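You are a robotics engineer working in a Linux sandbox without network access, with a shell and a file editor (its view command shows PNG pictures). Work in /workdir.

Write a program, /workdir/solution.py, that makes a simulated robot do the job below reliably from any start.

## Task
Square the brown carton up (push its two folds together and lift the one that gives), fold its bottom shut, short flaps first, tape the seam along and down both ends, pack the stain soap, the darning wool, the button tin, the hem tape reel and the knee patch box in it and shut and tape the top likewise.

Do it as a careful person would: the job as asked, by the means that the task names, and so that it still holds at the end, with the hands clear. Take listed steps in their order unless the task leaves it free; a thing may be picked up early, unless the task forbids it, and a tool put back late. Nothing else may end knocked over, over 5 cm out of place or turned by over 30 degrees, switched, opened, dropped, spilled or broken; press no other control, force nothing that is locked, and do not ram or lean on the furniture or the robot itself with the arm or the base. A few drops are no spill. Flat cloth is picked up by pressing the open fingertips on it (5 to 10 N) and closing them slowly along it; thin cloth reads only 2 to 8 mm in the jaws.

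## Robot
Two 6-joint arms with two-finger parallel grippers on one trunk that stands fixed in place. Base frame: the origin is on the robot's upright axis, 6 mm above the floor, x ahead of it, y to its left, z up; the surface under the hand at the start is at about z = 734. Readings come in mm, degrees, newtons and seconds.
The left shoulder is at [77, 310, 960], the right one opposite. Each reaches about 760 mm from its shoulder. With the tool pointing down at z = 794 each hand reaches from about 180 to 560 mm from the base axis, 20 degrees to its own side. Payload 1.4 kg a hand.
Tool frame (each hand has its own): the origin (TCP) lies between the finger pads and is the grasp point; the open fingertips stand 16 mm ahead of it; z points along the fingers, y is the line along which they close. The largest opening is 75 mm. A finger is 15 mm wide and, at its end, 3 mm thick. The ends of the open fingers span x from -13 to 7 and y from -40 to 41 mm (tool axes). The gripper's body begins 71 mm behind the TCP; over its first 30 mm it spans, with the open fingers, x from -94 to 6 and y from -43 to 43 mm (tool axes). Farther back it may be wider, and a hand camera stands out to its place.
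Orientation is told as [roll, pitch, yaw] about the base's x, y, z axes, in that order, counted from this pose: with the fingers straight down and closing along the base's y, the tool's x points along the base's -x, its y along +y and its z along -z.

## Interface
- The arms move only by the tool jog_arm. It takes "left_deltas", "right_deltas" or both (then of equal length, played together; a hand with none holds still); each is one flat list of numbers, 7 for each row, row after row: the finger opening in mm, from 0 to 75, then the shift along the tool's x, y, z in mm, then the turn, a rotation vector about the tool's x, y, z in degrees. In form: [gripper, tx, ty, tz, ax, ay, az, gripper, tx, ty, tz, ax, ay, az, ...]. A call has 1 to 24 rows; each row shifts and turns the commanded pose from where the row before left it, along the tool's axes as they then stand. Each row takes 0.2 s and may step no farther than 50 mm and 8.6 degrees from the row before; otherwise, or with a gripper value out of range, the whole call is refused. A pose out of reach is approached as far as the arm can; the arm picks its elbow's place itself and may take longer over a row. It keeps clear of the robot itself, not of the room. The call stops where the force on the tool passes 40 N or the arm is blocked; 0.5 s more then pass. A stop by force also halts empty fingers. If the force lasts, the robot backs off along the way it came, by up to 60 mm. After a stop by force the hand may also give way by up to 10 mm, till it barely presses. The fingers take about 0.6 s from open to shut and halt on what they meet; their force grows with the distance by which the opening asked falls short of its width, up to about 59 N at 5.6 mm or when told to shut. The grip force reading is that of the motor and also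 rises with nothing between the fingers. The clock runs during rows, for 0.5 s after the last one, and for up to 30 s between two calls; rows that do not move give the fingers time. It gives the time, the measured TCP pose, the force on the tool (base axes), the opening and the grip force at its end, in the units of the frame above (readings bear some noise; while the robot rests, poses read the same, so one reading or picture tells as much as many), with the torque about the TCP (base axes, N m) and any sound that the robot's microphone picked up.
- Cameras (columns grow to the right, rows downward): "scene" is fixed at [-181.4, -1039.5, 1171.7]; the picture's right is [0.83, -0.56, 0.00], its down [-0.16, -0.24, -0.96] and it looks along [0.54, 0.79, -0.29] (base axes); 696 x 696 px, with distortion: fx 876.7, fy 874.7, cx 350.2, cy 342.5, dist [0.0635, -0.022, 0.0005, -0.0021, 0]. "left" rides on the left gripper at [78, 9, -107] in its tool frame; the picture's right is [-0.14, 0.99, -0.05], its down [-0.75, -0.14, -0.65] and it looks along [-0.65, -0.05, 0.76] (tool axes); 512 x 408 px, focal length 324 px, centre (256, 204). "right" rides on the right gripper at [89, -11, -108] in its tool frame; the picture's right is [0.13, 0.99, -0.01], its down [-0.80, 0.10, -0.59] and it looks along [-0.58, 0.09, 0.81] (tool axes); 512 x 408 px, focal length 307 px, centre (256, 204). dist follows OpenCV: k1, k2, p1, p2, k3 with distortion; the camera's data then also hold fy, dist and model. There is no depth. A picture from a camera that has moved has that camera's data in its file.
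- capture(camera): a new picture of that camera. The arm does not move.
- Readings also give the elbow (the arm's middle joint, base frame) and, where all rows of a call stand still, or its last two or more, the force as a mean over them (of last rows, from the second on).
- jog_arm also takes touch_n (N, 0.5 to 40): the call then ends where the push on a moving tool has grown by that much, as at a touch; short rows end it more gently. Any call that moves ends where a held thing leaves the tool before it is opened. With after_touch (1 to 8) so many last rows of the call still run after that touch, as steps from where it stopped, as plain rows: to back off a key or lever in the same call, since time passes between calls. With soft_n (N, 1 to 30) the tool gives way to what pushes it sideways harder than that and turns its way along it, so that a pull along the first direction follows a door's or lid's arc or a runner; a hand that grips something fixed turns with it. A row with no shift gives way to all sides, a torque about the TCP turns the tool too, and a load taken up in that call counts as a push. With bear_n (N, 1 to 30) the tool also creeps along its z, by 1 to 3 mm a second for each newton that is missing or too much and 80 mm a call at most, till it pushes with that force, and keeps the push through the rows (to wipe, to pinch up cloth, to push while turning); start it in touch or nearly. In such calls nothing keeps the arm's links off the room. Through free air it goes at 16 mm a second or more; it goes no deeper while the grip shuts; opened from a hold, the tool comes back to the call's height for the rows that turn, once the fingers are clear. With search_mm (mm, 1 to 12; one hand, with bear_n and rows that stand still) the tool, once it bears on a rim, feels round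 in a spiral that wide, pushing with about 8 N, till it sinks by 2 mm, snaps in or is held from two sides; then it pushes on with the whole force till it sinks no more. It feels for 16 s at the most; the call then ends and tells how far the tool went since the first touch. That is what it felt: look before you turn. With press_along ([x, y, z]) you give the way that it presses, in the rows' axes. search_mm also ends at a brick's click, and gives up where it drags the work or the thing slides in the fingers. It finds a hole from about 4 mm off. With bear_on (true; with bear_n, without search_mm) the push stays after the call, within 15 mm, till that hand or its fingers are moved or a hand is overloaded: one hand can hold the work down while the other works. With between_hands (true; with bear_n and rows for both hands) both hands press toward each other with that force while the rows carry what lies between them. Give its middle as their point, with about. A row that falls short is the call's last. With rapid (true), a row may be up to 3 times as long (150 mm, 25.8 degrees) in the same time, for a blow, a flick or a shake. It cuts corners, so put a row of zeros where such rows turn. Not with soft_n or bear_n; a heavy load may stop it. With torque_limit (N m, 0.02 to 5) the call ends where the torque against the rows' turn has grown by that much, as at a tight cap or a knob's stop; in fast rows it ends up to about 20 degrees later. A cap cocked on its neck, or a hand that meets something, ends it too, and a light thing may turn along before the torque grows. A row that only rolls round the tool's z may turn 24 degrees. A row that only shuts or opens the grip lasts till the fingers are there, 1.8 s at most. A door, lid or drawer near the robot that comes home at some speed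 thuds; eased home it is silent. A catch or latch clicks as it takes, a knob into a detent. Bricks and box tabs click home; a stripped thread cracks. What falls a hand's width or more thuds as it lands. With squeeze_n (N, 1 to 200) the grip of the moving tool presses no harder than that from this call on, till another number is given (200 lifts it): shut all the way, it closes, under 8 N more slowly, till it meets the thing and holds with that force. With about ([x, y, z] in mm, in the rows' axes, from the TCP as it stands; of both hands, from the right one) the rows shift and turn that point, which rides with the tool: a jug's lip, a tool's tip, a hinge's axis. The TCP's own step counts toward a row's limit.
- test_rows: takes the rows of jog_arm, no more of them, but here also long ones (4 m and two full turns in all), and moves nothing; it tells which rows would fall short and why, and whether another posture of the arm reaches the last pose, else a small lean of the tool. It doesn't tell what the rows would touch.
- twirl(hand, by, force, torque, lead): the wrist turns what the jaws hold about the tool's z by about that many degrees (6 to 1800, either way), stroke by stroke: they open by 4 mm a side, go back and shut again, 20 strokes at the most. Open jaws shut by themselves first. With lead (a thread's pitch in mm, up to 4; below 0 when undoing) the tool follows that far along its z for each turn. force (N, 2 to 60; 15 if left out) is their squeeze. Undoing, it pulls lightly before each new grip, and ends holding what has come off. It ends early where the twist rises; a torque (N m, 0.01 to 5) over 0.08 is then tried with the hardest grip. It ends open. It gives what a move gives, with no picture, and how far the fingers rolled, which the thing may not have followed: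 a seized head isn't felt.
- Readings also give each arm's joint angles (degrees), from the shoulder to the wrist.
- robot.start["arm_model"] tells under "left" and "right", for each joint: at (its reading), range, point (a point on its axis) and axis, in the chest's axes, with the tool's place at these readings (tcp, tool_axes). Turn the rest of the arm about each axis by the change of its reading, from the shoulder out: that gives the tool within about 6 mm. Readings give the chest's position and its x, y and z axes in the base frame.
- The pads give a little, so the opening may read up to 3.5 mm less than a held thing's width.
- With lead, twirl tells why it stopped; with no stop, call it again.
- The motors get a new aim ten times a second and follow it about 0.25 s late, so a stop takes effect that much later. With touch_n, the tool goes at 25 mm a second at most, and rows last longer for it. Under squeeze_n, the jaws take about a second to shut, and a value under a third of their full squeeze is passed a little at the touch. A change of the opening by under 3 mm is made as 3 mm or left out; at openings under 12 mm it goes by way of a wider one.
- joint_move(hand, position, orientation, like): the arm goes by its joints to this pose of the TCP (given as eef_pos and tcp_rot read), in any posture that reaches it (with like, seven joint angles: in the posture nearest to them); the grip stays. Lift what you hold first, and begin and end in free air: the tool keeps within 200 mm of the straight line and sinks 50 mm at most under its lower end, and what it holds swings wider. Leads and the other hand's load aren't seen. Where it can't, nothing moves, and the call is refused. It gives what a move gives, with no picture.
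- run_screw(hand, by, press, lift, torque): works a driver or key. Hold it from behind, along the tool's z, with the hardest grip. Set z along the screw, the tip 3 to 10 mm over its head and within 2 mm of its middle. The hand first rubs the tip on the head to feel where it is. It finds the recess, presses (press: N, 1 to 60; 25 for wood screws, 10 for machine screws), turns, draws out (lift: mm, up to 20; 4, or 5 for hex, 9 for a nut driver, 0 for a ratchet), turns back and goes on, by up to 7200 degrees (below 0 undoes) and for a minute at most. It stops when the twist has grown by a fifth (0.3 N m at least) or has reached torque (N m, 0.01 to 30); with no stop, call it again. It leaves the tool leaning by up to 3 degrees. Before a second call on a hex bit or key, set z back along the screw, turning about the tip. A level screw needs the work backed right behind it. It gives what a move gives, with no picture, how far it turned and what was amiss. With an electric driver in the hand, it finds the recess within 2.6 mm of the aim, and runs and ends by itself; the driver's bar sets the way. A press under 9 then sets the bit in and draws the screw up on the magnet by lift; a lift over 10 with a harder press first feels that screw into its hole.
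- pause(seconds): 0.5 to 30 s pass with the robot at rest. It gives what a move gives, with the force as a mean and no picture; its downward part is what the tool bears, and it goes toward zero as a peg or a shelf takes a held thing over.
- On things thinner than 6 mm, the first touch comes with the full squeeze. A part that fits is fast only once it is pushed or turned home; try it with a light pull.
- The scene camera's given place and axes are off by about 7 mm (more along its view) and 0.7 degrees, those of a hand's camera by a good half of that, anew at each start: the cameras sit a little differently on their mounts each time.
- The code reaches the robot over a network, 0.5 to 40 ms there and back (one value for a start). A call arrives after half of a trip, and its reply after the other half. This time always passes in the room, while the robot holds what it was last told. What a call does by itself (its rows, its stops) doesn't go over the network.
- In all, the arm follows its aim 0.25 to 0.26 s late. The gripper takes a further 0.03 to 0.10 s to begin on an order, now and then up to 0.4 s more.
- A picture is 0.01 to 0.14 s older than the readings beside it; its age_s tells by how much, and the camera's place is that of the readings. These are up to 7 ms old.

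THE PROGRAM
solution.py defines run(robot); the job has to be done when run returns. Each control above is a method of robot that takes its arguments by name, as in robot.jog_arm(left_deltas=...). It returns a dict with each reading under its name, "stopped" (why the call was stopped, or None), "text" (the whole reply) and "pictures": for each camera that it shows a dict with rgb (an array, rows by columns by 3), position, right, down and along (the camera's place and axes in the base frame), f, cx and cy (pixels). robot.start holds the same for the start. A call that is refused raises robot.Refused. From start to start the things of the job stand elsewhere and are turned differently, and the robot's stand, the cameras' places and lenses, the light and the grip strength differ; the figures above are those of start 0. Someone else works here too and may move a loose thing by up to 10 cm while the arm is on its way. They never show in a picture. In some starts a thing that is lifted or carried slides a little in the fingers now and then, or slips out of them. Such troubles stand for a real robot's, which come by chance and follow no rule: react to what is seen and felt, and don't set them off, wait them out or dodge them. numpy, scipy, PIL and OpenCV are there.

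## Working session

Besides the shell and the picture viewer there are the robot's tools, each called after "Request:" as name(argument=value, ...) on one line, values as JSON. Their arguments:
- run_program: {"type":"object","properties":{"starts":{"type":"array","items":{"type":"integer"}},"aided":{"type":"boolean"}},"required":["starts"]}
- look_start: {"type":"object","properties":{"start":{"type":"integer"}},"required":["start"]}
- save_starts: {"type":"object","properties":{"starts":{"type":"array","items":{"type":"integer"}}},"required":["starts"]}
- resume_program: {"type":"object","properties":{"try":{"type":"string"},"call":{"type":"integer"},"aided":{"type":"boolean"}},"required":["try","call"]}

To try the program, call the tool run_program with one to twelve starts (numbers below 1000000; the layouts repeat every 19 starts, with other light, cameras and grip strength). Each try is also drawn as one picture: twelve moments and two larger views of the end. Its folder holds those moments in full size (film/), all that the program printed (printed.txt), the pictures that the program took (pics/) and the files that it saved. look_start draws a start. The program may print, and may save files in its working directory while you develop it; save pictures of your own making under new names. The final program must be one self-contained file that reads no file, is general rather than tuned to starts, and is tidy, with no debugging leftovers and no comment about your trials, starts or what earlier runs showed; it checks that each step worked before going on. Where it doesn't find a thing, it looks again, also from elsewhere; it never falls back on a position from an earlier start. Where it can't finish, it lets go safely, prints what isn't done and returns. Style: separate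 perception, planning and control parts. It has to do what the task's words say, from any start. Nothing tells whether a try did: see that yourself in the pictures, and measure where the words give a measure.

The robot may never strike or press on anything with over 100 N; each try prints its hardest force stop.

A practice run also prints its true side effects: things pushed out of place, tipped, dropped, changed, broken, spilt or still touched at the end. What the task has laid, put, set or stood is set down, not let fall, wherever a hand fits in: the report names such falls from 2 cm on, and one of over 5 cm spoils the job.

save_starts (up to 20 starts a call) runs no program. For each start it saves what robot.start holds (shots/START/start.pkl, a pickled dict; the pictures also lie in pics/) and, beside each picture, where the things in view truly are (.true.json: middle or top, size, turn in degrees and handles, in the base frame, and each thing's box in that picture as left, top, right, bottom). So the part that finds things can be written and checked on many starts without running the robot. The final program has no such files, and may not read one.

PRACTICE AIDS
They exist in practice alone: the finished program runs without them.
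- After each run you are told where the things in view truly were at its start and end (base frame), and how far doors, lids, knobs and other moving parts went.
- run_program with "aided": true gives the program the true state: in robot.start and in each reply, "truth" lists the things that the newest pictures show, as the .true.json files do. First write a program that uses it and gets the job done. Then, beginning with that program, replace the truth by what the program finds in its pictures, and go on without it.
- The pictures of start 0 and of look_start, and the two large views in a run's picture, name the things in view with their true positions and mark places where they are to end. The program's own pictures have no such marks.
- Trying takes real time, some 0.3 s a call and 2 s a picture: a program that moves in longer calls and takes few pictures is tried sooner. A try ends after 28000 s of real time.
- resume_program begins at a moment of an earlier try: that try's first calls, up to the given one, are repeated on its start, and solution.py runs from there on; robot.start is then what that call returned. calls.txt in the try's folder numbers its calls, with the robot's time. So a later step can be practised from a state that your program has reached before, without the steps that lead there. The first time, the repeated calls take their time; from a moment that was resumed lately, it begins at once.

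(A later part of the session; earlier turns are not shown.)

```bash
cd /workdir; cat src/55_plans.py
```

```text
# ============================================================== planning: looking

PARKED = {'left': vec(5, -20, 10, 70, 0, 0), 'right': vec(-25, -20, 10, 70, 0, 0)}
TABLE_AT_MOST = 770
PAST_FINGERS = 10       # how far from the middle of a picture its open part lies
WHOLE_FINGERS, BUT_TIPS, BUT_PADS = 20, 0, -30


def room(scene, hand, opening, keep=WHOLE_FINGERS, without=None):
    """Space of a hand at work, without the carton; keep tells how much of the fingers must stay clear."""
    balls = hand_balls(hand, opening)
    return Space(hand, balls[balls[:, 2] < keep], scene.floor, scene.blocks(without))


def settle(score, spread, start, what, at_least=-6, **search):
    x, best = best_of(score, spread, np.array(start, float), **search)
    if best < at_least:
        raise Trouble(f'no posture was found to {what}')
    return x


def pointing(azimuth, pitch, roll=0):
    return turn('z', azimuth) @ turn('y', 90 + pitch) @ turn('z', roll)


def unseen_space(hand):
    """What is safe before anything has been seen: well above the table and near the robot."""
    return Space(hand, hand_balls(hand, 75), TABLE_AT_MOST + 80, [Block(shift(900, 0, 900), vec(260, 900, 500))])


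def survey_postures(space, mount, start, count, seed):
    """Postures as unlike as can be from which the camera sees the table, in a short order."""
    hand = space.hand
    q = np.random.default_rng(seed).uniform((-55, -35, -50, -30, -60, -100), (55, 50, 45, 82, 60, 100), (12000, 6))
    camera = forward(hand, q) @ mount
    sight = axis(camera @ turn('x', PAST_FINGERS), 'z')
    distance = (place(camera)[:, 2] - TABLE_AT_MOST) / np.maximum(-sight[:, 2], .01)
    seen = place(camera) + distance[:, None] * sight
    fit = ((distance < 480) & (sight[:, 2] < -.5) & (np.abs(seen[:, 0] - 530) < 140) & (place(camera)[:, 0] > 150)
           & (np.abs(seen[:, 1] - (0 if hand == 'left' else -230)) < (220 if hand == 'left' else 340)))
    q = q[fit]
    q = q[space.clearance(q) > 40]
    chosen = [q[0]]
    while len(chosen) < count:
        chosen.append(q[norm((q[:, None] - chosen) / q.std(0)).min(1).argmax()])
    ordered = [start]
    while chosen:
        ordered.append(chosen.pop(np.abs(chosen - ordered[-1]).sum(1).argmin()))
    return forward(hand, np.array(ordered[1:]))


def plan_look(space, mount, target, azimuth, elevation, distance, present):
    """Tool pose whose camera sees the target past the fingers from about that direction; the present one if it will do."""
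    def tool(x):
        sight = shift(target) @ pointing(180 + x[..., 0], x[..., 1], x[..., 2]) @ shift(0, 0, -x[..., 3])
        return sight @ turn('x', -PAST_FINGERS) @ inv(mount)

    def score(x):
        off = (x[:, [0, 1, 3]] - (azimuth, elevation, distance)) / (12 / cos(elevation), 8, distance / 12)
        return space.ease(tool(x), 20) - (off**2).sum(1) - np.abs(inverse(space.hand, tool(x))[:, 5]) / 30

    starts = [(azimuth, elevation, roll, distance) for roll in range(0, 360, 45)]
    best = tool(settle(score, (20, 10, 25, 30), starts, 'look', -25, rounds=6))
    facing = unit(apply(inv(present @ mount @ turn('x', PAST_FINGERS)), target))[2] > cos(8)
    return present if facing and norm(place(present @ mount) - place(best @ mount)) < distance / 5 else best


def way_out(space, pose, direction, steps):
    """Poses, one after another, that draw the fingertips away in a direction, turning the hand as needed."""
    way = [pose]
    for step in steps:
        def moved(x, tip=apply(way[-1], TIP), step=step):
            return shift(tip + step * direction + x[..., :3]) @ spin(x[..., 3:]) @ shift(-tip) @ way[-1]

        def score(x):
            cost = .15 * norm(x[:, :3]) + .2 * norm(x[:, 3:]) + np.abs(x[:, :3] @ direction)
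            return space.ease(moved(x), 10) - cost

        way.append(moved(best_of(score, vec(1, 1, 1, .5, .5, .5) * step / 5, rounds=6, count=80)[0]))
    return np.array(way)


# ============================================================== planning: the carton

FORK, WIDE_FORK = 45, 70
LEDGE_CORNER = vec(5, -3, 16)
OUTER_TIP, INNER_TIP = TIP - Y * WIDE_FORK / 2, TIP + Y * (FORK / 2 + 1.5)
DOWN = frame(0 * Z, -Z, -Y)


def plan_ledge(scene):
    """The left fingertips beside the strip of the lower long flap that the upper layer leaves bare."""
    space = room(scene, 'left', 0, BUT_PADS).besides(scene.carton.blocks())

    def tool(x, y, z):
        return scene.carton.left_fold @ shift(124, y, z) @ pointing(*x.T) @ shift(-LEDGE_CORNER)

    def score(x):
        ease = space.least(tool(x, -136, 0), tool(x, -128, 4), enough=5)
        return ease - np.abs(x - (14, 42, 90)) @ (.08, .15, .3) - over(8, x[:, 0])

    x = settle(score, (10, 6, 5), (14, 42, 90), 'hold the flat carton down')
    return lambda y, z: tool(x, y, z)


def plan_lift(scene):
    """The right hand's outer finger as a ramp under the right fold, near the held flap."""
    space = room(scene, 'right', WIDE_FORK, BUT_PADS)

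    def tool(x, corner, out=0, up=0):
        at = shift(LENGTH + (WIDTH - 3) * cos(corner) + out, -100, 1.5 + (WIDTH - 3) * sin(corner) + up)
        return scene.carton.left_fold @ at @ turn('y', x[..., 0]) @ DOWN @ turn('y', x[..., 1]) @ shift(-OUTER_TIP)

    def score(x):
        return space.least(tool(x[:, None], vec(0, 20, 50), 16, 6), enough=8) - np.abs(x - (35, 0)) @ (.3, .2)

    x = settle(score, (10, 10), (35, 0), 'lift the fold')
    return lambda *where: tool(x, *where)


def plan_squaring(scene):
    """Both hands on the folds, as functions of the corner's angle; the carton slides into the open meanwhile."""
    carton, start = scene.carton, scene.carton.left_fold
    nearby = corners_of([block for name in (TRAY, *GOODS) for block in scene.things[name].blocks()])
    for slide in range(50, 131, 20):
        goal = shift(490, min(start[1, 3] - slide, -40), start[2, 3]) @ turn('z', -86)
        if block_distance(nearby, carton.lying(goal, 135).blocks()).min() > 40:
            break

    def fold(corner):
        return between(start, goal, np.interp(corner, (max(35, carton.corner + 6), max(90, carton.corner + 25)), (0, 1)))

    def left(x, corner, out=0, up=0):
        lean = np.maximum(x[..., 0], np.interp(corner, (45, 100), (12, 50)))
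        at = fold(corner) @ shift(-3 - out, 0, 1 + up)
        return at @ turn('y', -lean) @ DOWN @ turn('y', x[..., 1]) @ shift(-TIP)

    def right(x, corner, out=0, up=0):
        behind = (FORK + 1.5) / cos(20) - np.interp(corner, (0, 100, 135), (0, 3, 12))
        at = fold(corner) @ shift(LENGTH + WIDTH * cos(corner) + out - behind, 0, 2 * BOARD + WIDTH * sin(corner) + up)
        return at @ turn('y', 20) @ DOWN @ turn('y', x[..., 1]) @ shift(-INNER_TIP)

    def choose(hand, tool, opening, last):
        space = room(scene, hand, opening, BUT_PADS)
        corners = np.linspace(carton.corner, last, 6)
        x = settle(lambda x: space.least(tool(x[:, None], corners), tool(x, corners[0], 15))
                   - np.abs(x - (12, 0)) @ (.2, .1), (10, 20), (12, 0), 'push the folds together', rounds=5)
        return lambda *where: tool(x, *where)

    return choose('left', left, 0, 108), choose('right', right, FORK, 138), fold, carton.lying(goal, 82)


def plan_standing(scene):
    """Way in, and way of the right hand that stands the carton up by its upper long flap, over the far edge."""
    carton = scene.carton
    stood = scene.standing(carton, *scene.sideways)
    edge = shift(apply(inv(carton.pose) @ carton.flap(3, lower=True), (0, 0, FLAP)))
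    raised = np.arange(0, 91, 6.)
    course = between(level(carton.pose @ edge), level(stood.pose @ edge), np.interp(raised, (0, 60), (0, 1)))
    lift = shift(0, 0, np.interp(raised, (0, 10, 55, 63), (0, 14, 14, -2)))
    rolling = carton.moved(lift @ course @ turn('x', 90 - raised) @ inv(edge))
    space = room(scene, 'right', 20)

    def pinch(x, roll):
        return shift(x[..., 2], 0, 42) @ turn('y', 180 + x[..., 3]) @ turn('z', roll) @ shift(-TIP)

    def way(x, roll):
        bend = x[..., 0] + (x[..., 1] - x[..., 0]) * np.interp(raised, (0, 60, 90), (0, .42, 1))
        return rolling.flap(1, bend) @ pinch(x, roll)

    def score(x):
        cost = np.abs(x[:, :4] - (-15, 0, -10, 0)) @ (.15, .6, .2, .1)
        return space.least(way(x[:, None], 180 * (x[:, 4:] > 0))[:, ::3], enough=8) - cost + 8

    x = settle(score, (8, 5, 5, 10, 1), (-28, 8, -10, 0, 0), 'stand the carton up')
    poses = way(x, 180 * (x[4] > 0))
    astride = shift(apply(carton.flap(1), (x[2], 0, 58)) - place(poses[0])) @ poses[0]
    lying = room(scene, 'right', 60).besides(carton.blocks())
    return way_out(lying, astride, axis(carton.pose, 'z'), (25, 25))[::-1], poses, stood


PINCHED_TO, PRESSED_TO, TUCKED_TO = 57, 125, 149


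def fold_gap(angle):
    return np.interp(angle, (PINCHED_TO, PINCHED_TO + 1, PINCHED_TO + 20), (3, 15, 40))


def plan_fold(scene, k):
    """The right hand on a short flap, by the flap's angle: it pinches first, then presses with one finger."""
    carton = scene.carton
    pinched, pressed = np.linspace(carton.upper[k], PINCHED_TO, 3), np.linspace(PINCHED_TO + 8, PRESSED_TO, 5)
    shut, apart = (room(scene, 'right', opening, BUT_TIPS).besides(carton.blocks([k])) for opening in (4, 40))
    flap = replace(room(scene, 'right', 40, BUT_PADS), blocks=[carton.flap_block(k, pressed)])
    usual = np.r_[0, 0, -PINCHED_TO * axis(carton.flap(k), 'x'), 0]

    def tool(x, angle, out=0, turned_as=None):
        turned_as = angle if turned_as is None else turned_as + 0 * angle
        side = np.where(x[..., 5] > 0, 1, -1)
        axes = carton.flap(k, np.minimum(turned_as, PINCHED_TO)) @ turn('y', 180 + x[..., 1])
        axes = axes @ turn('z', 90 - 90 * side)
        axes = spin(x[..., 2:5] * np.interp(turned_as, (PINCHED_TO, 110), (0, 1))[..., None]) @ axes
        at = place(carton.flap(k, angle) @ shift(x[..., 0], 1.5, 58 + out))
        return shift(at - place(axes)) @ axes @ shift(-TIP) @ shift(0, -side * fold_gap(turned_as) / 2, 0)

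    def score(x):
        late = tool(x[:, None], pressed)
        ease = np.min([shut.least(tool(x[:, None], pinched)), apart.least(late, tool(x, pinched[0], 30)),
                       2 * flap.least(late)], 0)
        return ease - np.abs(x[:, :2]) @ (.02, .03) - over(np.abs(x[:, 0]), 45) - .02 * norm((x - usual)[:, 2:5])

    x = settle(score, (25, 25, 15, 15, 25, 1), usual, 'fold a short flap', rounds=9)
    return lambda *where, **more: tool(x, *where, **more)


def tuck_gap(angle):
    return np.interp(angle, (100, 135, TUCKED_TO), (75, 60, 34))


def plan_tuck(scene, k):
    """The right hand astride a short flap and its wall, one fingertip on the flap, by the flap's angle."""
    carton = scene.carton
    space = room(scene, 'right', 68, BUT_TIPS)
    space = space.besides([part(j) for j in LONG for part in (carton.flap_block, carton.wall_block)])

    def tool(x, angle, off=0):
        axes = carton.flap(k, 90 + TUCKED_TO / 2 + x[..., 2])
        at = place(carton.flap(k, angle) @ shift(x[..., 0], BOARD / 2, 57)) + vec(0, 0, off)
        return (shift(at - place(axes)) @ axes @ shift(0, -tuck_gap(angle) / 2, 0)
                @ turn('y', x[..., 1]) @ turn('z', 180 * (x[..., 3] > 0)) @ shift(-TIP))

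    def score(x):
        ease = space.least(tool(x[:, None], vec(80, 110, 135), vec(20, 0, 0)))
        return ease - np.abs(x[:, :2]).sum(1) * .02 - .03 * x[:, 2]**2

    x = settle(score, (20, 20, 5, 1), (0, 0, 0, 0), 'crease a short flap', rounds=6)
    return lambda *where: tool(x, *where)


def plan_slide(scene, x, y, yaw):
    """Way in, and way of the right hand that slides the standing carton by a long flap to a place and heading."""
    carton, start = scene.carton, place(scene.carton.pose)
    least = wrap(yaw - heading(carton.pose), 180)
    s = np.linspace(0, 1, 9)

    def option(k, by):
        space = room(scene, 'right', 40, BUT_TIPS).besides(carton.blocks([k]))
        course = shift(start + s[:, None] * (vec(x, y, start[2]) - start)) @ turn('z', by * s) @ shift(-start)

        def pinch(p, out=0):
            at = carton.flap(k, carton.upper[k] + p[..., 2]) @ shift(p[..., 0], 0, 50 + out)
            return at @ turn('y', 180 + p[..., 1]) @ turn('z', 180 * (p[..., 3] > 0)) @ shift(-TIP)

        def score(p):
            on_the_way = joint_room(inverse('right', course[::2] @ pinch(p[:, None], 35 * s[::2]**4))).min(1) - 3
            cost = np.abs(p[:, :2]).sum(1) * .03 + .02 * p[:, 2]**2 + over(np.abs(p[:, 0]), 70) + abs(by) / 40
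            return np.minimum(space.least(pinch(p), pinch(p, 35)), on_the_way) - cost

        p, best = best_of(score, (30, 25, 4, 1), rounds=5)
        return best, np.array([pinch(p, 35), pinch(p)]), course @ pinch(p), carton.moved(course[-1] @ carton.pose)

    turns = (least, least - 180 * np.sign(least)) if abs(least) > 60 else (least,)
    best, *plan = max((option(k, by) for k in LONG for by in turns), key=lambda found: found[0])
    if best < -10:
        raise Trouble('no posture was found to slide the carton')
    return plan


def side_flaps(carton):
    """The long flap on each hand's side."""
    return dict(zip(HANDS, sorted(LONG, key=lambda k: -carton.wall(k)[1, 3])))


BROKEN_AT, BROKEN_REST = 52, 27


def plan_breaking(scene, k):
    """The right hand pinching a long flap, by the flap's angle."""
    carton = scene.carton
    shut, apart = (room(scene, 'right', opening, BUT_TIPS).besides(carton.blocks([k])) for opening in (4, 40))

    def tool(x, angle, out=0):
        at = carton.flap(k, angle) @ shift(x[..., 0], 0, 56 + out)
        return at @ turn('y', 180 + x[..., 1]) @ turn('z', 180 * (x[..., 2] > 0)) @ shift(-TIP)

    def score(x):
        bent = shut.least(tool(x[:, None], np.linspace(carton.upper[k], BROKEN_AT, 3)), enough=8)
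        ease = np.minimum(bent, apart.least(tool(x[:, None], vec(carton.upper[k], BROKEN_REST), 40)))
        return ease - .02 * np.abs(x[:, :2]).sum(1) - over(np.abs(x[:, 0]), 65)

    x = settle(score, (20, 20, 1), np.outer((-1, 0, 1), (50, 65, 0)), 'bend a long flap')
    return lambda *where: tool(x, *where)


def plan_long_flap(scene, hand):
    """Shut fingertips on the outside of this hand's long flap, by the flap's angle."""
    carton = scene.carton
    k, angles = side_flaps(carton)[hand], np.linspace(0, 90, 4)
    outward = axis(carton.wall(k), 'y')
    far_half = Block(frame(place(carton.pose) - 300 * outward, outward, Z), vec(900, 900, 300))
    space = room(scene, hand, 0, BUT_TIPS).besides([far_half, *carton.blocks([k])])
    flap = replace(space, blocks=[carton.flap_block(k, angles)])

    def tool(x, angle, off=0):
        at = shift(place(carton.flap(k, angle) @ shift(0, BOARD / 2 + 1 + off, 60)))
        return at @ spin(x[..., :3]) @ frame(0 * Z, -outward - Z, -Z) @ turn('z', x[..., 3]) @ shift(-TIP)

    def score(x):
        poses = tool(x[:, None], angles)
        return np.minimum(space.least(poses, tool(x, 0, 25), enough=15), 1.5 * flap.least(poses)) - .03 * norm(x[:, :3])

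    x = settle(score, (20, 20, 20, 60), (0, 0, 0, 0), 'fold a long flap')
    return lambda *where: tool(x, *where)


def plan_turning_over(scene):
    """Course of an axle through the long walls and the centre of weight, and the hands at its ends.

    Only the pads grip, not the fingers' slick backs, so one hand must always be square to its wall:
    the left one at first, and the right one when the left has to rise clear of the goods.
    """
    carton, (x, y, yaw) = scene.carton, scene.upturned
    leftward = axis(carton.wall(side_flaps(carton)['left']), 'y')
    start = frame(apply(carton.pose, (0, 0, -14)), Z, np.cross(leftward, Z))
    end = shift(x, y, scene.floor + 14 + (HEIGHT + BOARD) / 2) @ turn('z', yaw)
    by = 45 + wrap(135 - atan2(*axis(inv(start) @ carton.pose, 'z')[::2]))
    share = np.clip(np.arange(-3, 11) / 6, 0, 1)
    course = between(start, end, share)
    course[:, 2, 3] = np.interp(range(14), (0, 3, 9, 13),
                                (start[2, 3], scene.floor + 195, scene.floor + 170, end[2, 3]))
    checked = [0, 3, 5, 7, 9, 11, 12, 13]

    def grip(hand, side, shifting, duty):
        space = room(scene, hand, 0, BUT_PADS)
        inward = -side * axis(course[checked], 'y') - .05 * Z

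        def tool(p, k, off=0):
            tilt = p[..., :2] + p[..., 3:] * np.interp(k, *shifting)[..., None]
            at = course[k] @ shift(0, side * (WIDTH / 2 + BOARD + 2 + off), 0)
            return at @ pointing(tilt[..., 0] - 90 * side, tilt[..., 1], p[..., 2] - side * by * share[k]) @ shift(-TIP)

        def score(p):
            poses = tool(p[:, None], checked)
            edgewise, flatwise = ((axis(poses, name) * inward).sum(-1) for name in 'xy')
            skew = np.max([np.abs(flatwise), .03 - edgewise, edgewise - .35], 0)
            ease = space.least(poses, tool(p[:, None], [0, 13], 25), enough=8)
            return ease - skew**2 @ duty - over(skew, .5).max(1) * 60 - .03 * norm(p[:, 3:])

        starts = [(0, 8, roll, 0, 5) for roll in range(0, 360, 60)]
        p = settle(score, (10, 6, 30, 8, 10), starts, 'turn the carton over', -10, rounds=9)
        return lambda *where: tool(p, *where)

    tools = {'left': grip('left', 1, ((10, 11, 12, 13), (0, .1, .5, 1)), (90, 90, 90, 90, 90, 90, 10, 3)),
             'right': grip('right', -1, ((3, 9), (0, 1)), (2, 2, 2, 2, 30, 60, 90, 90))}
    return course, tools, carton.moved(end @ turn('y', by) @ inv(start) @ carton.pose)


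# ============================================================== planning: taping

GUN_GRIP = shift(-50, HANDLE[1], -5) @ turn('y', 150)
OFF_END = LENGTH / 2 + BOARD + ROLLER_RADIUS

# The roller's course in the lid's frame: along, up, the gun's lean, the force on the carton and
# the direction in which tape is drawn, if it is. It goes round the corners in the air.
Roll = namedtuple('Roll', 'along up lean press draw', defaults=(None,))
READY = Roll(-142, -5, 24, 0)
UP_FAR_END = [Roll(-138, -51, 20, 0), Roll(-OFF_END, -51, 19, 1), Roll(-OFF_END, -51, 19, 5.5),
              *(Roll(-OFF_END, up, 19, 5.5, 90) for up in (-42, -31, -20)), Roll(-OFF_END, -10, 21, 5, 90)]
ONTO_LID = [Roll(-OFF_END, 5, 23, 0, 90), Roll(-120, 22, 26, 0, 80), Roll(-108, 24, 28, 0, 45),
            Roll(-103, 12, 30, 2, 0), Roll(-100, 12, 30, 8, 0), Roll(-85, 12, 32, 9, 0), Roll(-70, 12, 34, 9, 0),
            Roll(-70, 12, 34, 9)]
ALONG_SEAM = [Roll(along, 12, 40 + along / 12, 9, 0) for along in (-55, -30, 0, 30, 60, 85, 100)]
DOWN_NEAR_END = [Roll(106, 12, 50, 6, 0), Roll(120, 12, 50, 0, 0), Roll(134, 4, 50, 0, -30), Roll(135, -8, 50, 0, -60),
                 Roll(OFF_END, -12, 50, 2, -90), Roll(OFF_END, -15, 50, 5.5, -90), Roll(OFF_END, -28, 50, 5.5, -90),
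                 Roll(OFF_END, -40, 49, 5.5, -90)]
CUTTING = [Roll(OFF_END, up, lean, 5.5, -90) for up, lean in ((-50, 48), (-54, 41), (-56, 34), (-58, 26), (-59, 18))]
AWAY = [Roll(145, 10, 42, 0), Roll(100, 60, 42, 0)]


def gun_at(lid, roll):
    return lid @ shift(roll.along, 0, roll.up) @ turn('y', roll.lean) @ frame(0 * Z, Y, -Z) @ shift(-ROLLER)


def taping_ease(scene, lids):
    """For each lid, the least ease of the right arm and the gun on their way over it."""
    balls = np.r_[hand_balls('right', 20), Thing(GUN, inv(GUN_GRIP)).balls()]
    extremes = READY, UP_FAR_END[0], ONTO_LID[1], ALONG_SEAM[-1], *DOWN_NEAR_END[3::3], CUTTING[0], CUTTING[-1]
    return Space('right', balls, scene.floor, [scene.backdrop]).least(*(gun_at(lids, r) @ GUN_GRIP for r in extremes))


def plan_taping_place(scene):
    """Place and heading of the carton at which the gun gets all along the seam."""
    tray = scene.things[TRAY].blocks()

    def score(x):
        cartons = [scene.carton.moved(shift(x[:, 0], x[:, 1], scene.carton.pose[2, 3]) @ turn('z', x[:, 2] + astray))
                   for astray in (-2, 2)]
        foot = corners_of(cartons[0].blocks()[:4]) * (1 - Z) + scene.floor * Z
        ease = np.min([taping_ease(scene, carton.lid) for carton in cartons], 0)
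        return ease - over(30, block_distance(foot, tray).min(1)) - over(np.abs(x[:, 1] + 165), 30) * .1

    return settle(score, (20, 20, 5), (475, scene.upturned[1], 175), 'tape the carton', -15)


def plan_straddle(scene):
    """The left hand with a fingertip on each long flap, and its opening, by the flaps' angle."""
    carton, gun = scene.carton, Thing(GUN, gun_at(scene.carton.lid, ONTO_LID[-1]))
    angles = np.linspace(min(carton.upper[1], carton.upper[3]), 90, 3)
    space = room(scene, 'left', 40, BUT_PADS)
    space = space.besides(carton.blocks(range(4)) + [carton.flap_block(k, angles) for k in LONG] + gun.blocks())
    right_arm = arm_balls('right', inverse('right', gun.pose @ GUN_GRIP), hand_balls('right', gun.width))
    taping = replace(space, blocks=[], other=right_arm)

    def tool(x, angle, up=0):
        height = 67 * cos(angle) + BOARD / 2 * (sin(angle) - 1) + up
        return carton.lid @ shift(0, 0, height) @ pointing(180 + x[..., 0], x[..., 1]) @ shift(-TIP)

    def score(x):
        ease = np.minimum(space.least(tool(x[:, None], angles), enough=15), taping.ease(tool(x, 90)))
        return ease - .15 * np.abs(x[:, 0])

    x = settle(score, (10, 10), (-30, 35), 'hold the long flaps down', rounds=6)

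    def opening(angle):
        return np.minimum((WIDTH + BOARD * (1 + cos(angle)) - 134 * sin(angle)) / cos(x[0]), 75)

    return lambda *where: tool(x, *where), opening


def beside_seam(lid):
    """The left fingertips on the lid, clear of the passing gun."""
    return lid @ shift(-40, -58, 0) @ pointing(125, 40) @ shift(-TIP)


# ============================================================== planning: the goods

Pick = namedtuple('Pick', 'hand way grip')

# Places along the carton, across it and above its floor. What stands tall is in the middle,
# where the short flaps pass it as they are creased.
SLOTS = {'stain soap': (-44, 31, 0), 'darning wool': (0, -32, 0), 'button tin': (36, 31, 0),
         'hem tape reel': (-4, -33, 40), 'knee patch box': (0, 34, 28)}


def grip_on(thing, tilt):
    """The tool in a thing's frame, tilted about the line along which it closes."""
    return shift(0, 0, abs(thing.half[2] - 14)) @ turn('y', 180 + tilt) @ shift(2, 0, -9)


def wide_opening(thing):
    return min(max(thing.width + 18, 55), 75)


def plan_way_up(scene, hand, thing, tool):
    """A hand's way up from a lying thing."""
    return way_out(room(scene, hand, wide_opening(thing), BUT_PADS, thing.name), tool, Z, (35, 45))


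def resting(thing, lean, tip):
    """A thing's pose, counted from its place at rest, when it stands tilted on an edge."""
    return shift(0, 0, thing.half[1] * np.abs(sin(lean)) + thing.half[0] * np.abs(sin(tip))) @ spin(vec(lean, tip, 0))


def plan_pick(scene, hand, thing, tilt=None):
    """How a hand takes a thing, with that tilt if one is given; None if it cannot."""
    space = room(scene, hand, wide_opening(thing), without=thing.name).besides(scene.carton.blocks())
    space.floor -= 10
    space.blocks = [block for block in space.blocks if block.paint != 'wood']

    def grip(x):
        spun = x[..., 2] if thing.round else 180 * np.round(x[..., 2] / 180)
        return turn('z', spun), grip_on(thing, x[..., 0] if tilt is None else tilt + 0 * x[..., 0])

    def tool(x):
        spun, held = grip(x)
        return thing.pose @ spun @ turn('x', x[..., 1]) @ held

    def score(x):
        cost = np.abs(x[:, :2]) @ (.03, .25) + over(np.abs(x[:, :2]), (35, 15)).sum(1)
        return space.least(tool(x), shift(0, 0, 30) @ tool(x), enough=8) - cost

    x, best = best_of(score, (15, 6, 120))
    if best < -3:
        return None
    return Pick(hand, way_out(space, tool(x), Z, (35, 40)), grip(x)[1])


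def stowing_tilt(thing):
    """The tilt of the grip at which the hand fits in the carton over a thing's place."""
    return 3 - abs(SLOTS[thing.name][0]) / 2


def plan_stowing(scene, held):
    """The right hand's way from the held thing's place in the carton up into the open."""
    carton, (along, across, up) = scene.carton, SLOTS[held.name]
    slot = carton.pose @ shift(along, across, up + 6 - HEIGHT / 2 + held.half[2]) @ turn('z', 180 * (along < 0))
    shaft = [Block(block.pose @ shift(0, 60, 0), block.half + (0, 60, 0))
             for k in range(4) for block in (carton.wall_block(k), carton.flap_block(k))]
    space = replace(room(scene, 'right', held.width, BUT_TIPS), blocks=shaft)
    beside = [block for block in scene.blocks(held.name) if block.pose[2, 3] + block.half[2] > slot[2, 3]]
    balls = held.balls()

    def tool(x):
        return slot @ shift(x[..., 2], x[..., 3], 0) @ resting(held, x[..., 0], x[..., 1]) @ inv(held.pose)

    def score(x):
        free = (block_distance(apply(tool(x), balls[:, :3]), beside) - balls[:, 3]).min(1)
        cost = .1 * np.abs(x).sum(1) + over(np.abs(x), (10, 10, 10, 5)).sum(1)
        return space.least(tool(x), enough=10) - over(9, free) - cost

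    x = settle(score, (6, 3, 4, 3), (0, 0, 0, 0), f'put the {held.name} in the carton', -15, rounds=7)
    return way_out(space, tool(x), Z, (25, 25, 30, 40, 40, 40))


def plan_handing_on(scene, thing, pick, tilt):
    """A free place, on the tray or the table, where the left hand can leave a thing for the right one."""
    tray = scene.things[TRAY]
    others = [block for block in scene.blocks(thing.name) if block.paint != 'wood'] + scene.carton.blocks()
    left, right = (Space(hand, hand_balls(hand, wide_opening(thing)), scene.floor - 10, others) for hand in HANDS)

    def spot(x):
        flat = shift(x[..., 0], x[..., 1], 0) @ turn('z', x[..., 2])
        outside = (np.abs(apply(inv(tray.pose) @ flat, CORNERS * thing.half)[..., :2]) - tray.half[:2]).max(-1)
        on_tray = outside.max(-1) < 0
        margin = np.where(on_tray, 8 - outside.max(-1), outside.min(-1))
        return shift(0, 0, scene.floor + on_tray * 2 * tray.half[2] + thing.half[2]) @ flat, margin

    def giving(x):
        return spot(x)[0] @ resting(thing, x[..., 3], x[..., 4]) @ pick.grip

    def score(x):
        there, margin = spot(x)
        taking = [right.least(there @ turn('z', spun) @ grip_on(thing, tilt), enough=10) for spun in (0, 180)]
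        free = block_distance(apply(there, CORNERS * thing.half), others).min(1) - 8
        ease = np.min([left.least(giving(x)), np.max(taking, 0), margin, free], 0)
        return ease - over(350, x[:, 0]) - np.abs(x[:, 3:]).sum(1) * .3

    x = settle(score, (60, 90, 120, 4, 4), (390, -20, 0, 0, 0), f'hand the {thing.name} on', -2, count=300)
    return way_out(left, giving(x), Z, (35, 40))
```

```bash
cd /workdir; cat src/80_carton.py src/82_things.py src/90_job.py
```

```text
# ============================================================== control: working the carton

def fading(push, *shares):
    return push * vec(*shares)[:, None]


def pin_the_lower_layer(bench, ledge):
    """From the table, bring the left fingertips up to the upper layer's edge and down on the strip under it."""
    left, table = bench.left, bench.left.tip[2]
    low = table - bench.scene.carton.left_fold[2, 3]
    for height in (low + 7, low + 5, low + 3):
        bench.move('left', ledge(vec(-135, -129), height), push=0 * Z, rows=2, rest=1)
        bench.move('left', ledge(-116, height + .7 * np.clip(left.miss[2], -5, 5)), rows=4)
        bench.move('left', ledge(-116, low + 3), push=-4 * Z, rows=4)
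        if left.tip[2] < table + 7:
            bench.move('left', push=-13 * Z, rows=5)
            return
        bench.move('left', ledge(vec(-120, -135), low + 15), push=0 * Z, rows=2)
    raise Trouble('the lower layer was not caught')


def lift_the_fold(bench):
    """Pin the lower layer, push the right fold toward the left one and lift it, so that the carton stays ajar."""
    scene, left, right = bench.scene, bench.left, bench.right
    ledge, ramp, fold = plan_ledge(scene), plan_lift(scene), scene.carton.left_fold
    across = axis(fold, 'x')
    bench.approach(scene.carton.lying(fold, 15), right=(ramp(0, 16, 30), WIDE_FORK), left=(ledge(-136, 25), 0))
    left.point, right.point = LEDGE_CORNER, OUTER_TIP
    bench.play({'left': Move(ledge(-136, 0), push=-2 * Z), 'right': Move(ramp(0, 16, -2), push=-2 * Z)}, pace=6, rest=1)
    right_low = right.tip[2] - fold[2, 3] - 1.5
    pin_the_lower_layer(bench, ledge)
    pinned = left.tip[2]
    bench.move('right', ramp(0, -3, right_low), push=-across - Z, pace=6)
    bench.play({'left': Move(push=3 * across - 13 * Z), 'right': Move(ramp(0, -6, right_low), push=-5.5 * across - Z)},
               rows=4)
    lift = 0
    for corner in (3, 8, 14, 21, 29, 38, 47):
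        inward = np.interp(corner, (30, 58), (5.5, 4.5)) * across
        lift = np.clip(lift + .3 * right.miss[2] + (corner < 15), -2, 4)
        bench.play({'left': Move(push=.6 * inward - 13 * Z),
                    'right': Move(ramp(corner, -6, right_low), push=lift * Z - inward)}, pace=6, rows=3)
        if norm(right.miss) > 28 or left.tip[2] > pinned + 6:
            break
    bench.wait(3)
    bench.move('right', ramp(corner * vec(.83, .66, .5, .35), -6), push=fading(right.push, .6, .3, 0, 0), pace=6)
    bench.move('left', push=-2 * Z, rows=3)
    bench.move('right', ramp(.35 * corner, 16, 6))
    bench.move('left', ledge(vec(-132, -138), vec(9, 30)), push=0 * Z)


def push_the_folds_together(bench):
    """Open the carton well past square, so that it springs back to square."""
    scene, left, right = bench.scene, bench.left, bench.right
    on_left, on_right, fold, squared = plan_squaring(scene)
    ajar = scene.carton.corner
    bench.approach(squared, right=(on_right(ajar, 15, 30), FORK), left=(on_left(ajar, 15, 30), 0))
    right.point = INNER_TIP

    def push(corner, left_push, right_push, out=0):
        bench.play({'left': Move(on_left(corner, out), push=left_push),
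                    'right': Move(on_right(corner, out), push=right_push)}, pace=6, rows=3)

    across = axis(fold(ajar), 'x')
    push(ajar, -2 * Z, -.5 * Z, 15)
    push(ajar, 2 * across - 2 * Z, -2 * across - .7 * Z)
    left_bias = right_bias = 0 * Z
    for corner in (ajar + 6, ajar + 13, *np.arange(108, ajar + 19, -11.5)[::-1]):
        slope = WIDTH * sin(corner) / (LENGTH - 15 + WIDTH * cos(corner))
        turning = min((corner - ajar) / 4, np.interp(corner, (25, 100), (2.6, 4.2)))
        squeeze, across = turning / (sin(corner) - slope * cos(corner)), axis(fold(corner), 'x')
        push(corner, (squeeze * (1 - .3 * slope) - right_bias @ across) * across - 2 * Z + left_bias,
             right_bias - squeeze * (across + slope * Z))
        if max(norm(left.miss), norm(right.miss)) > 40:
            raise Trouble('the folds did not give')
        left_bias = left_bias + .5 * left.spring(left.miss) * (1 - Z)
        right_bias = right_bias + .5 * right.spring(right.miss)

    def onward(corner):
        return Z * cos(corner) - across * sin(corner)

    def bearing_down(corner, turning):
        return (Z + .2 * across) * np.clip(turning / ((Z + .2 * across) @ onward(corner)), -12, 0)

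    turning = right.push @ onward(corner)
    push(corner, 0 * Z, bearing_down(corner, turning))
    scene.carton = scene.carton.lying(fold(corner), corner)
    bench.move('left', way_out(bench.space('left'), left.aim, -axis(left.aim, 'z'), (30, 30)))
    bench.park('left')
    for corner in (116, 124, 132, 138):
        bench.move('right', on_right(corner), push=bearing_down(corner, max(turning, 2)), pace=6, rows=3)
        turning += .1 * right.miss @ onward(corner)
    bench.move('right', on_right(np.linspace(125, 75, 6)), push=fading(right.push, .85, .7, .5, .2, 0, 0), pace=6)
    bench.move('right', on_right(75, 10, 30))


def open_the_carton(bench):
    act = lift_the_fold if bench.scene.carton.corner < 12 else push_the_folds_together
    act(bench)


def stand_the_carton_up(bench):
    way_in, poses, stood = plan_standing(bench.scene)
    bench.approach(stood, right=(way_in[0], 60))
    bench.move('right', np.r_[way_in[1:], poses[:1]], rest=1)
    bench.pinch('right')
    bench.move('right', poses[1:], rows=3)
    bench.unpinch('right', 40)
    bench.scene.carton = stood
    bench.move('right', way_out(bench.space('right'), poses[-1], Z, (25, 30)), pace=8)


def slide_the_carton(bench, x, y, yaw):
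    way_in, poses, slid = plan_slide(bench.scene, x, y, yaw)
    bench.approach(slid, right=(way_in[0], 40))
    bench.move('right', way_in[1], pace=8)
    bench.pinch('right')
    bench.move('right', poses[1:], pace=12, rest=2)
    bench.unpinch('right', 40)
    bench.move('right', poses[-1] @ inv(way_in[1]) @ way_in[0])


def fold_a_short_flap(bench, k):
    """Bend it in a pinch, then press it on, always downward, so that the carton does not slide."""
    carton, right = bench.scene.carton, bench.right
    tool, first = plan_fold(bench.scene, k), min(carton.upper[k], PINCHED_TO)

    def down(angle):
        outward = np.interp(angle, (20, 48, 57, 90, 130), (0, .33, .22, 0, -.25))
        return -Z - outward[..., None] * axis(carton.wall(k), 'y')

    bench.approach(replace(carton.folded([k], 82), corner=90), right=(tool(first, 30), 40))
    bench.move('right', tool(first), pace=8)
    bench.pinch('right')
    angles = np.linspace(first, PINCHED_TO, 6)[1:]
    bench.move('right', tool(angles), push=fading(down(angles), 3, 4, 5, 6, 7), pace=6, rest=1)
    angles = np.linspace(PINCHED_TO + 1, PRESSED_TO, 13)
    bench.move('right', tool(angles[0]), fold_gap(angles[0]), rest=2)
    right.pinching = False
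    for angle in angles[1:]:
        bench.move('right', tool(angle), fold_gap(angle), np.clip(.7 - right.force[2], 5, 11) * down(angle),
                   pace=12, rows=2)
        if norm(right.miss) > 24:
            break
    bench.wait(8)
    back = tool(angle - vec(15, 30, 45), turned_as=angle)
    bench.move('right', np.r_[back, shift(20 * Z) @ back[-1:]], push=fading(right.push, .55, .2, 0, 0), pace=6)


def crease_a_short_flap(bench, k):
    """Squeeze it toward its wall, so that it stays down and lets the long flaps pass."""
    carton, tool = bench.scene.carton, plan_tuck(bench.scene, k)
    angles = np.linspace(carton.upper[k], 135, 4)
    bench.approach(carton.folded([k], 90), right=(tool(angles[0], 25), 75))
    bench.move('right', tool(angles), tuck_gap(angles), fading(-Z, 0, 2, 3, 3.5), pace=6, rest=1)
    if norm(bench.right.miss) < 20:
        bench.move('right', opening=tuck_gap(TUCKED_TO), push=-2.5 * Z, rows=4, squeeze_n=14)
        bench.wait(5)
        bench.move('right', opening=tuck_gap(135), rows=2)
    angles = vec(115, 95, 85)
    bench.move('right', tool(angles, vec(0, 0, 30)), tuck_gap(angles), fading(-Z, 1, 0, 0), pace=8)


def break_a_long_crease(bench, k):
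    """Bend a long flap in a pinch; unbroken, its crease is so stiff that a push would shift the carton."""
    carton, tool = bench.scene.carton, plan_breaking(bench.scene, k)
    angles = np.linspace(carton.upper[k], BROKEN_AT, 6)
    down = -Z - np.outer(np.interp(angles[1:], (20, BROKEN_AT), (0, .2)), axis(carton.wall(k), 'y'))
    bench.approach(carton.folded([k], BROKEN_REST), right=(tool(angles[0], 40), 40))
    bench.move('right', tool(angles[0]), pace=8)
    bench.pinch('right')
    bench.move('right', tool(angles[1:]), push=fading(down, 5, 7, 8, 8, 8), pace=6, rest=10)
    bench.move('right', tool(np.linspace(BROKEN_AT, BROKEN_REST, 4)[1:]), push=fading(-Z, 5, 2, 0), pace=6)
    bench.unpinch('right', 30)
    bench.move('right', tool(BROKEN_REST, 40))


def fold_the_long_flaps(bench):
    """Push both in at once, so that the pushes balance."""
    carton = bench.scene.carton
    flaps = side_flaps(carton)
    tools = {hand: plan_long_flap(bench.scene, hand) for hand in reversed(HANDS)}
    first = {hand: carton.upper[k] for hand, k in flaps.items()}

    def bending(hand, angle):
        return -np.interp(angle - first[hand], (0, 26), (0, 6)) * axis(carton.flap(flaps[hand], angle), 'y')

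    bench.approach(carton.folded(LONG, 48), **{hand: (tool(first[hand], 25), 0) for hand, tool in tools.items()})
    bench.play({hand: Move(tool(first[hand])) for hand, tool in tools.items()}, pace=6)
    reached = dict(first)
    for share in np.linspace(.1, 1, 10):
        moves = {}
        for hand, arm in bench.arms.items():
            angle = first[hand] + share * (88 - first[hand])
            push = arm.push + .7 * arm.spring(arm.miss) + bending(hand, angle) - bending(hand, reached[hand])
            moves[hand], reached[hand] = Move(tools[hand](angle), push=at_most(push, 13)), angle
        bench.play(moves, pace=4, rows=2)
        if max(norm(arm.miss) for arm in bench.arms.values()) > 35:
            raise Trouble('the long flaps jam')
    bench.wait(6)
    bench.play({hand: Move(tool(vec(70, 55, 45, 40), vec(0, 0, 0, 20)), push=fading(bench.arms[hand].push, .5, 0, 0, 0))
                for hand, tool in tools.items()}, pace=6)


def turn_the_carton_over(bench):
    """Lift it between the fingertips of both hands and roll them till its closed end is down."""
    course, tools, upturned = plan_turning_over(bench.scene)
    bias, last = {hand: 0 * Z for hand in HANDS}, len(course) - 1

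    def hold(k, squeeze, lift=0, off=0, **timing):
        across = axis(course[k], 'y')
        bench.play({hand: Move(tools[hand](k, off), push=lift * Z - side * squeeze * across + bias[hand])
                    for hand, side in zip(HANDS, (1, -1))}, **timing)
        for hand, arm in bench.arms.items():
            back = arm.spring(arm.miss - across * (arm.miss @ across))
            bias[hand] = at_most(.7 * bias[hand] + .3 * (back - across * (back @ across)), squeeze / 4 + .01)

    bench.approach(upturned, **{hand: (tools[hand](0, 25), 0) for hand in reversed(HANDS)})
    hold(0, 1, pace=6)
    hold(0, 7.5, rows=5)
    for k in range(1, last):
        hold(k, 7.5, .5, pace=7)
        if norm(bench.left.tip - bench.right.tip) < WIDTH - 10:
            raise Trouble('the carton slipped')
    hold(last, 7, -1, pace=6)
    hold(last, 3, -2, rows=5)
    hold(last, 0, rows=4)
    hold(last, 0, off=25, pace=6)
# ============================================================== control: taking and laying down

def take(bench, thing, pick):
    arm = bench.arms[pick.hand]
    bench.go(arm.hand, pick.way[-1], wide_opening(thing))
    bench.glance(thing, arm.hand)
    bench.move(arm.hand, pick.way[-2::-1], pace=8, rest=1)
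    bench.move(arm.hand, push=at_most(arm.spring(arm.miss), 3), rows=2)
    if norm(arm.miss) > 10:
        raise Trouble(f'the fingers did not get round the {thing.name}')
    bench.move(arm.hand, opening=0, push=0 * Z, rows=4, rest=4, squeeze_n=thing.squeeze)
    if abs(arm.gap - thing.width) > 7:
        bench.move(arm.hand, opening=wide_opening(thing), rows=3)
        raise Trouble(f'the fingers missed the {thing.name}')
    arm.held = thing.moved(shift(place(inv(arm.pose) @ arm.aim) * (1 - Y)) @ inv(pick.grip))
    for share in (.5, 1):
        arm.weight = share * thing.weight
        bench.move(arm.hand, between(*pick.way[:2], share / 4), rows=2)
    bench.move(arm.hand, pick.way[1:])


def lay_down(bench, arm, way, opening):
    """Follow the way backward till the held thing bears on what lies under it, let go and come out again."""
    bench.go(arm.hand, way[-1])
    bench.move(arm.hand, way[-2:0:-1], pace=8)
    steady = at_most(arm.spring(arm.miss * (1 - Z)), 2) * (1 - Z)
    bench.move(arm.hand, way[0], push=steady, pace=5)
    arm.weight = 0
    bench.move(arm.hand, push=steady - 3.5 * Z, rows=3, rest=1)
    if arm.miss[2] < -18:
        arm.weight = arm.held.weight
        bench.move(arm.hand, way[1:], push=0 * Z)
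        raise Trouble(f'the {arm.held.name} met something on its way down')
    bench.scene.things[arm.held.name] = arm.held.moved(level(arm.load.pose))
    bench.move(arm.hand, shift(-arm.miss * Z) @ way[0], push=steady, rows=2)
    arm.held = None
    bench.move(arm.hand, opening=opening, rows=1, rest=4)
    bench.move(arm.hand, way[1:], push=0 * Z, pace=8)


def put_back(bench, arm):
    """Lay what a hand holds where it was taken from."""
    for _ in range(3):
        if arm.held:
            try:
                bench.check_grip(arm)
                thing = bench.scene.things[arm.held.name]
                way = plan_way_up(bench.scene, arm.hand, thing, thing.pose @ inv(arm.held.pose))
                lay_down(bench, arm, way, wide_opening(thing))
            except Trouble as trouble:
                print(f'Setback: {trouble}.')
                bench.back_off()


# ============================================================== control: taping

def roll_along(bench, lid, course, bias):
    """Lead the gun's roller along a course; the bias makes up for what drags it off its way."""
    right, axes = bench.right, lid[:3, :3]
    for roll in course:
        outward = Z if roll.up > 5 else X * np.sign(roll.along)
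        drawing = 0 if roll.draw is None else 2.3 * vec(cos(roll.draw), 0, sin(roll.draw))
        bench.move('right', gun_at(lid, roll) @ inv(right.held.pose), push=axes @ (drawing - roll.press * outward) + bias,
                   pace=5, rows=2)
        miss = axes.T @ right.miss
        if roll.press:
            miss -= outward * (miss @ outward)
        bias = at_most(.85 * bias + .6 * right.spring(axes @ miss), 3)
    return bias


def hold_the_long_flaps(bench):
    carton = bench.scene.carton
    tool, opening = plan_straddle(bench.scene)
    angles = np.linspace(min(carton.upper[1], carton.upper[3]), 90, 6)
    shut = carton.folded(range(4), 90)
    bench.approach(shut, left=(tool(angles[0], 25), min(opening(angles[0]) + 15, 75)))
    bench.move('left', tool(angles[0]), pace=6)
    bench.move('left', tool(angles[1:]), opening(angles[1:]), fading(-Z, 3, 6, 9, 12, 14), pace=4, rows=3)
    bench.move('left', push=-19 * Z, rows=3)
    if bench.left.miss[2] < -18:
        raise Trouble('the long flaps do not lie flat')
    bench.scene.carton, bench.scene.doubts = shut, []


def draw_the_tape(bench):
    """Up the far end, along the seam and down the near end, while the left hand holds the flaps."""
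    scene, left, right = bench.scene, bench.left, bench.right
    lid = scene.carton.lid
    bench.go('right', gun_at(lid, READY) @ inv(right.held.pose))
    bench.check_grip(right)
    right.point = apply(right.held.pose, ROLLER)
    bias = roll_along(bench, lid, UP_FAR_END + ONTO_LID, 0 * Z)
    bench.move('left', push=0 * Z, rows=3)
    bench.move('left', shift(15 * (Z + axis(lid, 'x') - axis(lid, 'y'))) @ left.aim, rows=3)
    bench.move('left', shift(18 * Z) @ beside_seam(lid), 0)
    bench.move('left', beside_seam(lid), pace=5)
    bench.move('left', push=-19 * Z, rows=4)
    bias = roll_along(bench, lid, ALONG_SEAM + DOWN_NEAR_END, bias)
    bench.heard = ''
    for roll in CUTTING:
        bias = roll_along(bench, lid, [roll], bias)
        if 'snap' in bench.heard:
            break
    roll_along(bench, lid, [roll._replace(along=142, press=0, draw=None), *AWAY], 0 * Z)
    bench.move('left', shift(40 * Z) @ left.aim, push=0 * Z)
    if 'snap' not in bench.heard:
        raise Trouble('the tape was not heard to part')


def take_the_gun(bench):
    gun = bench.scene.things[GUN]
    way = plan_way_up(bench.scene, 'right', gun, gun.pose @ GUN_GRIP)
    take(bench, gun, Pick('right', way, GUN_GRIP))


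def tape_the_seam(bench):
    """Hold the flaps down, take the gun, tape, and lay the gun back at its place."""
    hold_the_long_flaps(bench)
    try:
        bench.locate(GUN)
        bench.pursue(take_the_gun)
        draw_the_tape(bench)
    finally:
        bench.back_off()
        put_back(bench, bench.right)


# ============================================================== control: packing

def pack(bench, name):
    """Put one of the goods in the carton; the left hand passes it on if the right one cannot reach it."""
    scene, left, right = bench.scene, bench.left, bench.right
    if not right.held:
        thing = bench.locate(name)
        if scene.holds(thing):
            return
        tilt = stowing_tilt(thing)
        pick = plan_pick(scene, 'right', thing, tilt)
        if pick is None:
            pick = plan_pick(scene, 'left', thing)
            if pick is None:
                raise Trouble(f'the {name} is out of reach')
            way = plan_handing_on(scene, thing, pick, tilt)
            take(bench, thing, pick)
            lay_down(bench, left, way, wide_opening(thing))
            return
        take(bench, thing, pick)
    bench.check_grip(right)
    way = plan_stowing(scene, right.held)
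    bench.go('right', way[-1])
    bench.glance(scene.carton, 'right')
    lay_down(bench, right, way, right.held.width + 8)
    with suppress(Trouble):     # the walls may hide it, but it was felt to rest at its place
        bench.locate(name)
# ============================================================== the job

def square_up(bench):
    bench.until(lambda carton: carton.corner > 77, open_the_carton, tries=7)
    bench.until(lambda carton: carton.pose[2, 2] > .9, stand_the_carton_up)


def bring_to(bench, x, y, yaw):
    def there(carton):
        return norm(place(carton.pose)[:2] - (x, y)) < 22 and abs(wrap(heading(carton.pose) - yaw, 180)) < 8
    bench.until(there, slide_the_carton, x, y, yaw)


def fold_shut(bench):
    scene = bench.scene
    for _ in range(3):
        for k in SHORT:
            bring_to(bench, *scene.sideways)
            bench.until(lambda carton, k=k: carton.upper[k] > 60, fold_a_short_flap, k)
        for k in reversed(SHORT):
            bring_to(bench, *scene.sideways)
            bench.attempt(crease_a_short_flap, k)
            bench.until(lambda carton, k=k: carton.upper[k] > 80, crease_a_short_flap, k)
        bench.until(lambda carton: taping_ease(scene, carton.lid[None])[0] > -1, slide_the_carton,
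                    *plan_taping_place(scene), tries=4)
        for k in LONG:
            bench.until(lambda carton, k=k: carton.upper[k] > 17, break_a_long_crease, k)
        bench.attempt(fold_the_long_flaps)
        if min(scene.carton.upper) > 35:
            return
    raise Trouble('the long flaps do not fold')


def tape(bench):
    for _ in range(3):
        drawn = bench.attempt(tape_the_seam)
        if bench.right.held:
            raise Trouble('the gun could not be laid down')
        if drawn and bench.scene.carton.taped:
            return
    raise Trouble('the tape does not hold')


def turn_over(bench):
    scene = bench.scene
    bench.until(lambda carton: carton.pose[2, 2] < -.9, turn_the_carton_over)
    scene.carton = scene.carton.other_end()


def pack_all(bench):
    scene = bench.scene
    bring_to(bench, *scene.sideways)
    for name in GOODS:
        for _ in range(6):
            try:
                pack(bench, name)
            except Trouble as trouble:
                print(f'Setback: {trouble}.')
                bench.back_off()
            if scene.holds(scene.things[name]):
                break
        else:
            raise Trouble(f'the {name} is not in the carton')
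    bench.watch()


STEPS = (('find the things', Bench.survey), ('square the carton up', square_up),
         ('fold the bottom shut', fold_shut), ('tape the bottom', tape), ('turn the carton over', turn_over),
         ('pack the goods', pack_all), ('fold the top shut', fold_shut), ('tape the top', tape))


def run(robot):
    bench = Bench(robot)
    for k, (_, step) in enumerate(STEPS):
        try:
            step(bench)
        except Trouble as trouble:
            print(f"Not done: {', '.join(what for what, _ in STEPS[k:])} ({trouble}).")
            bench.back_off()
            for arm in bench.arms.values():
                put_back(bench, arm)
            break
    else:
        print('The carton is packed and sealed.')
    for hand in HANDS:
        with suppress(Trouble):
            bench.park(hand)
```

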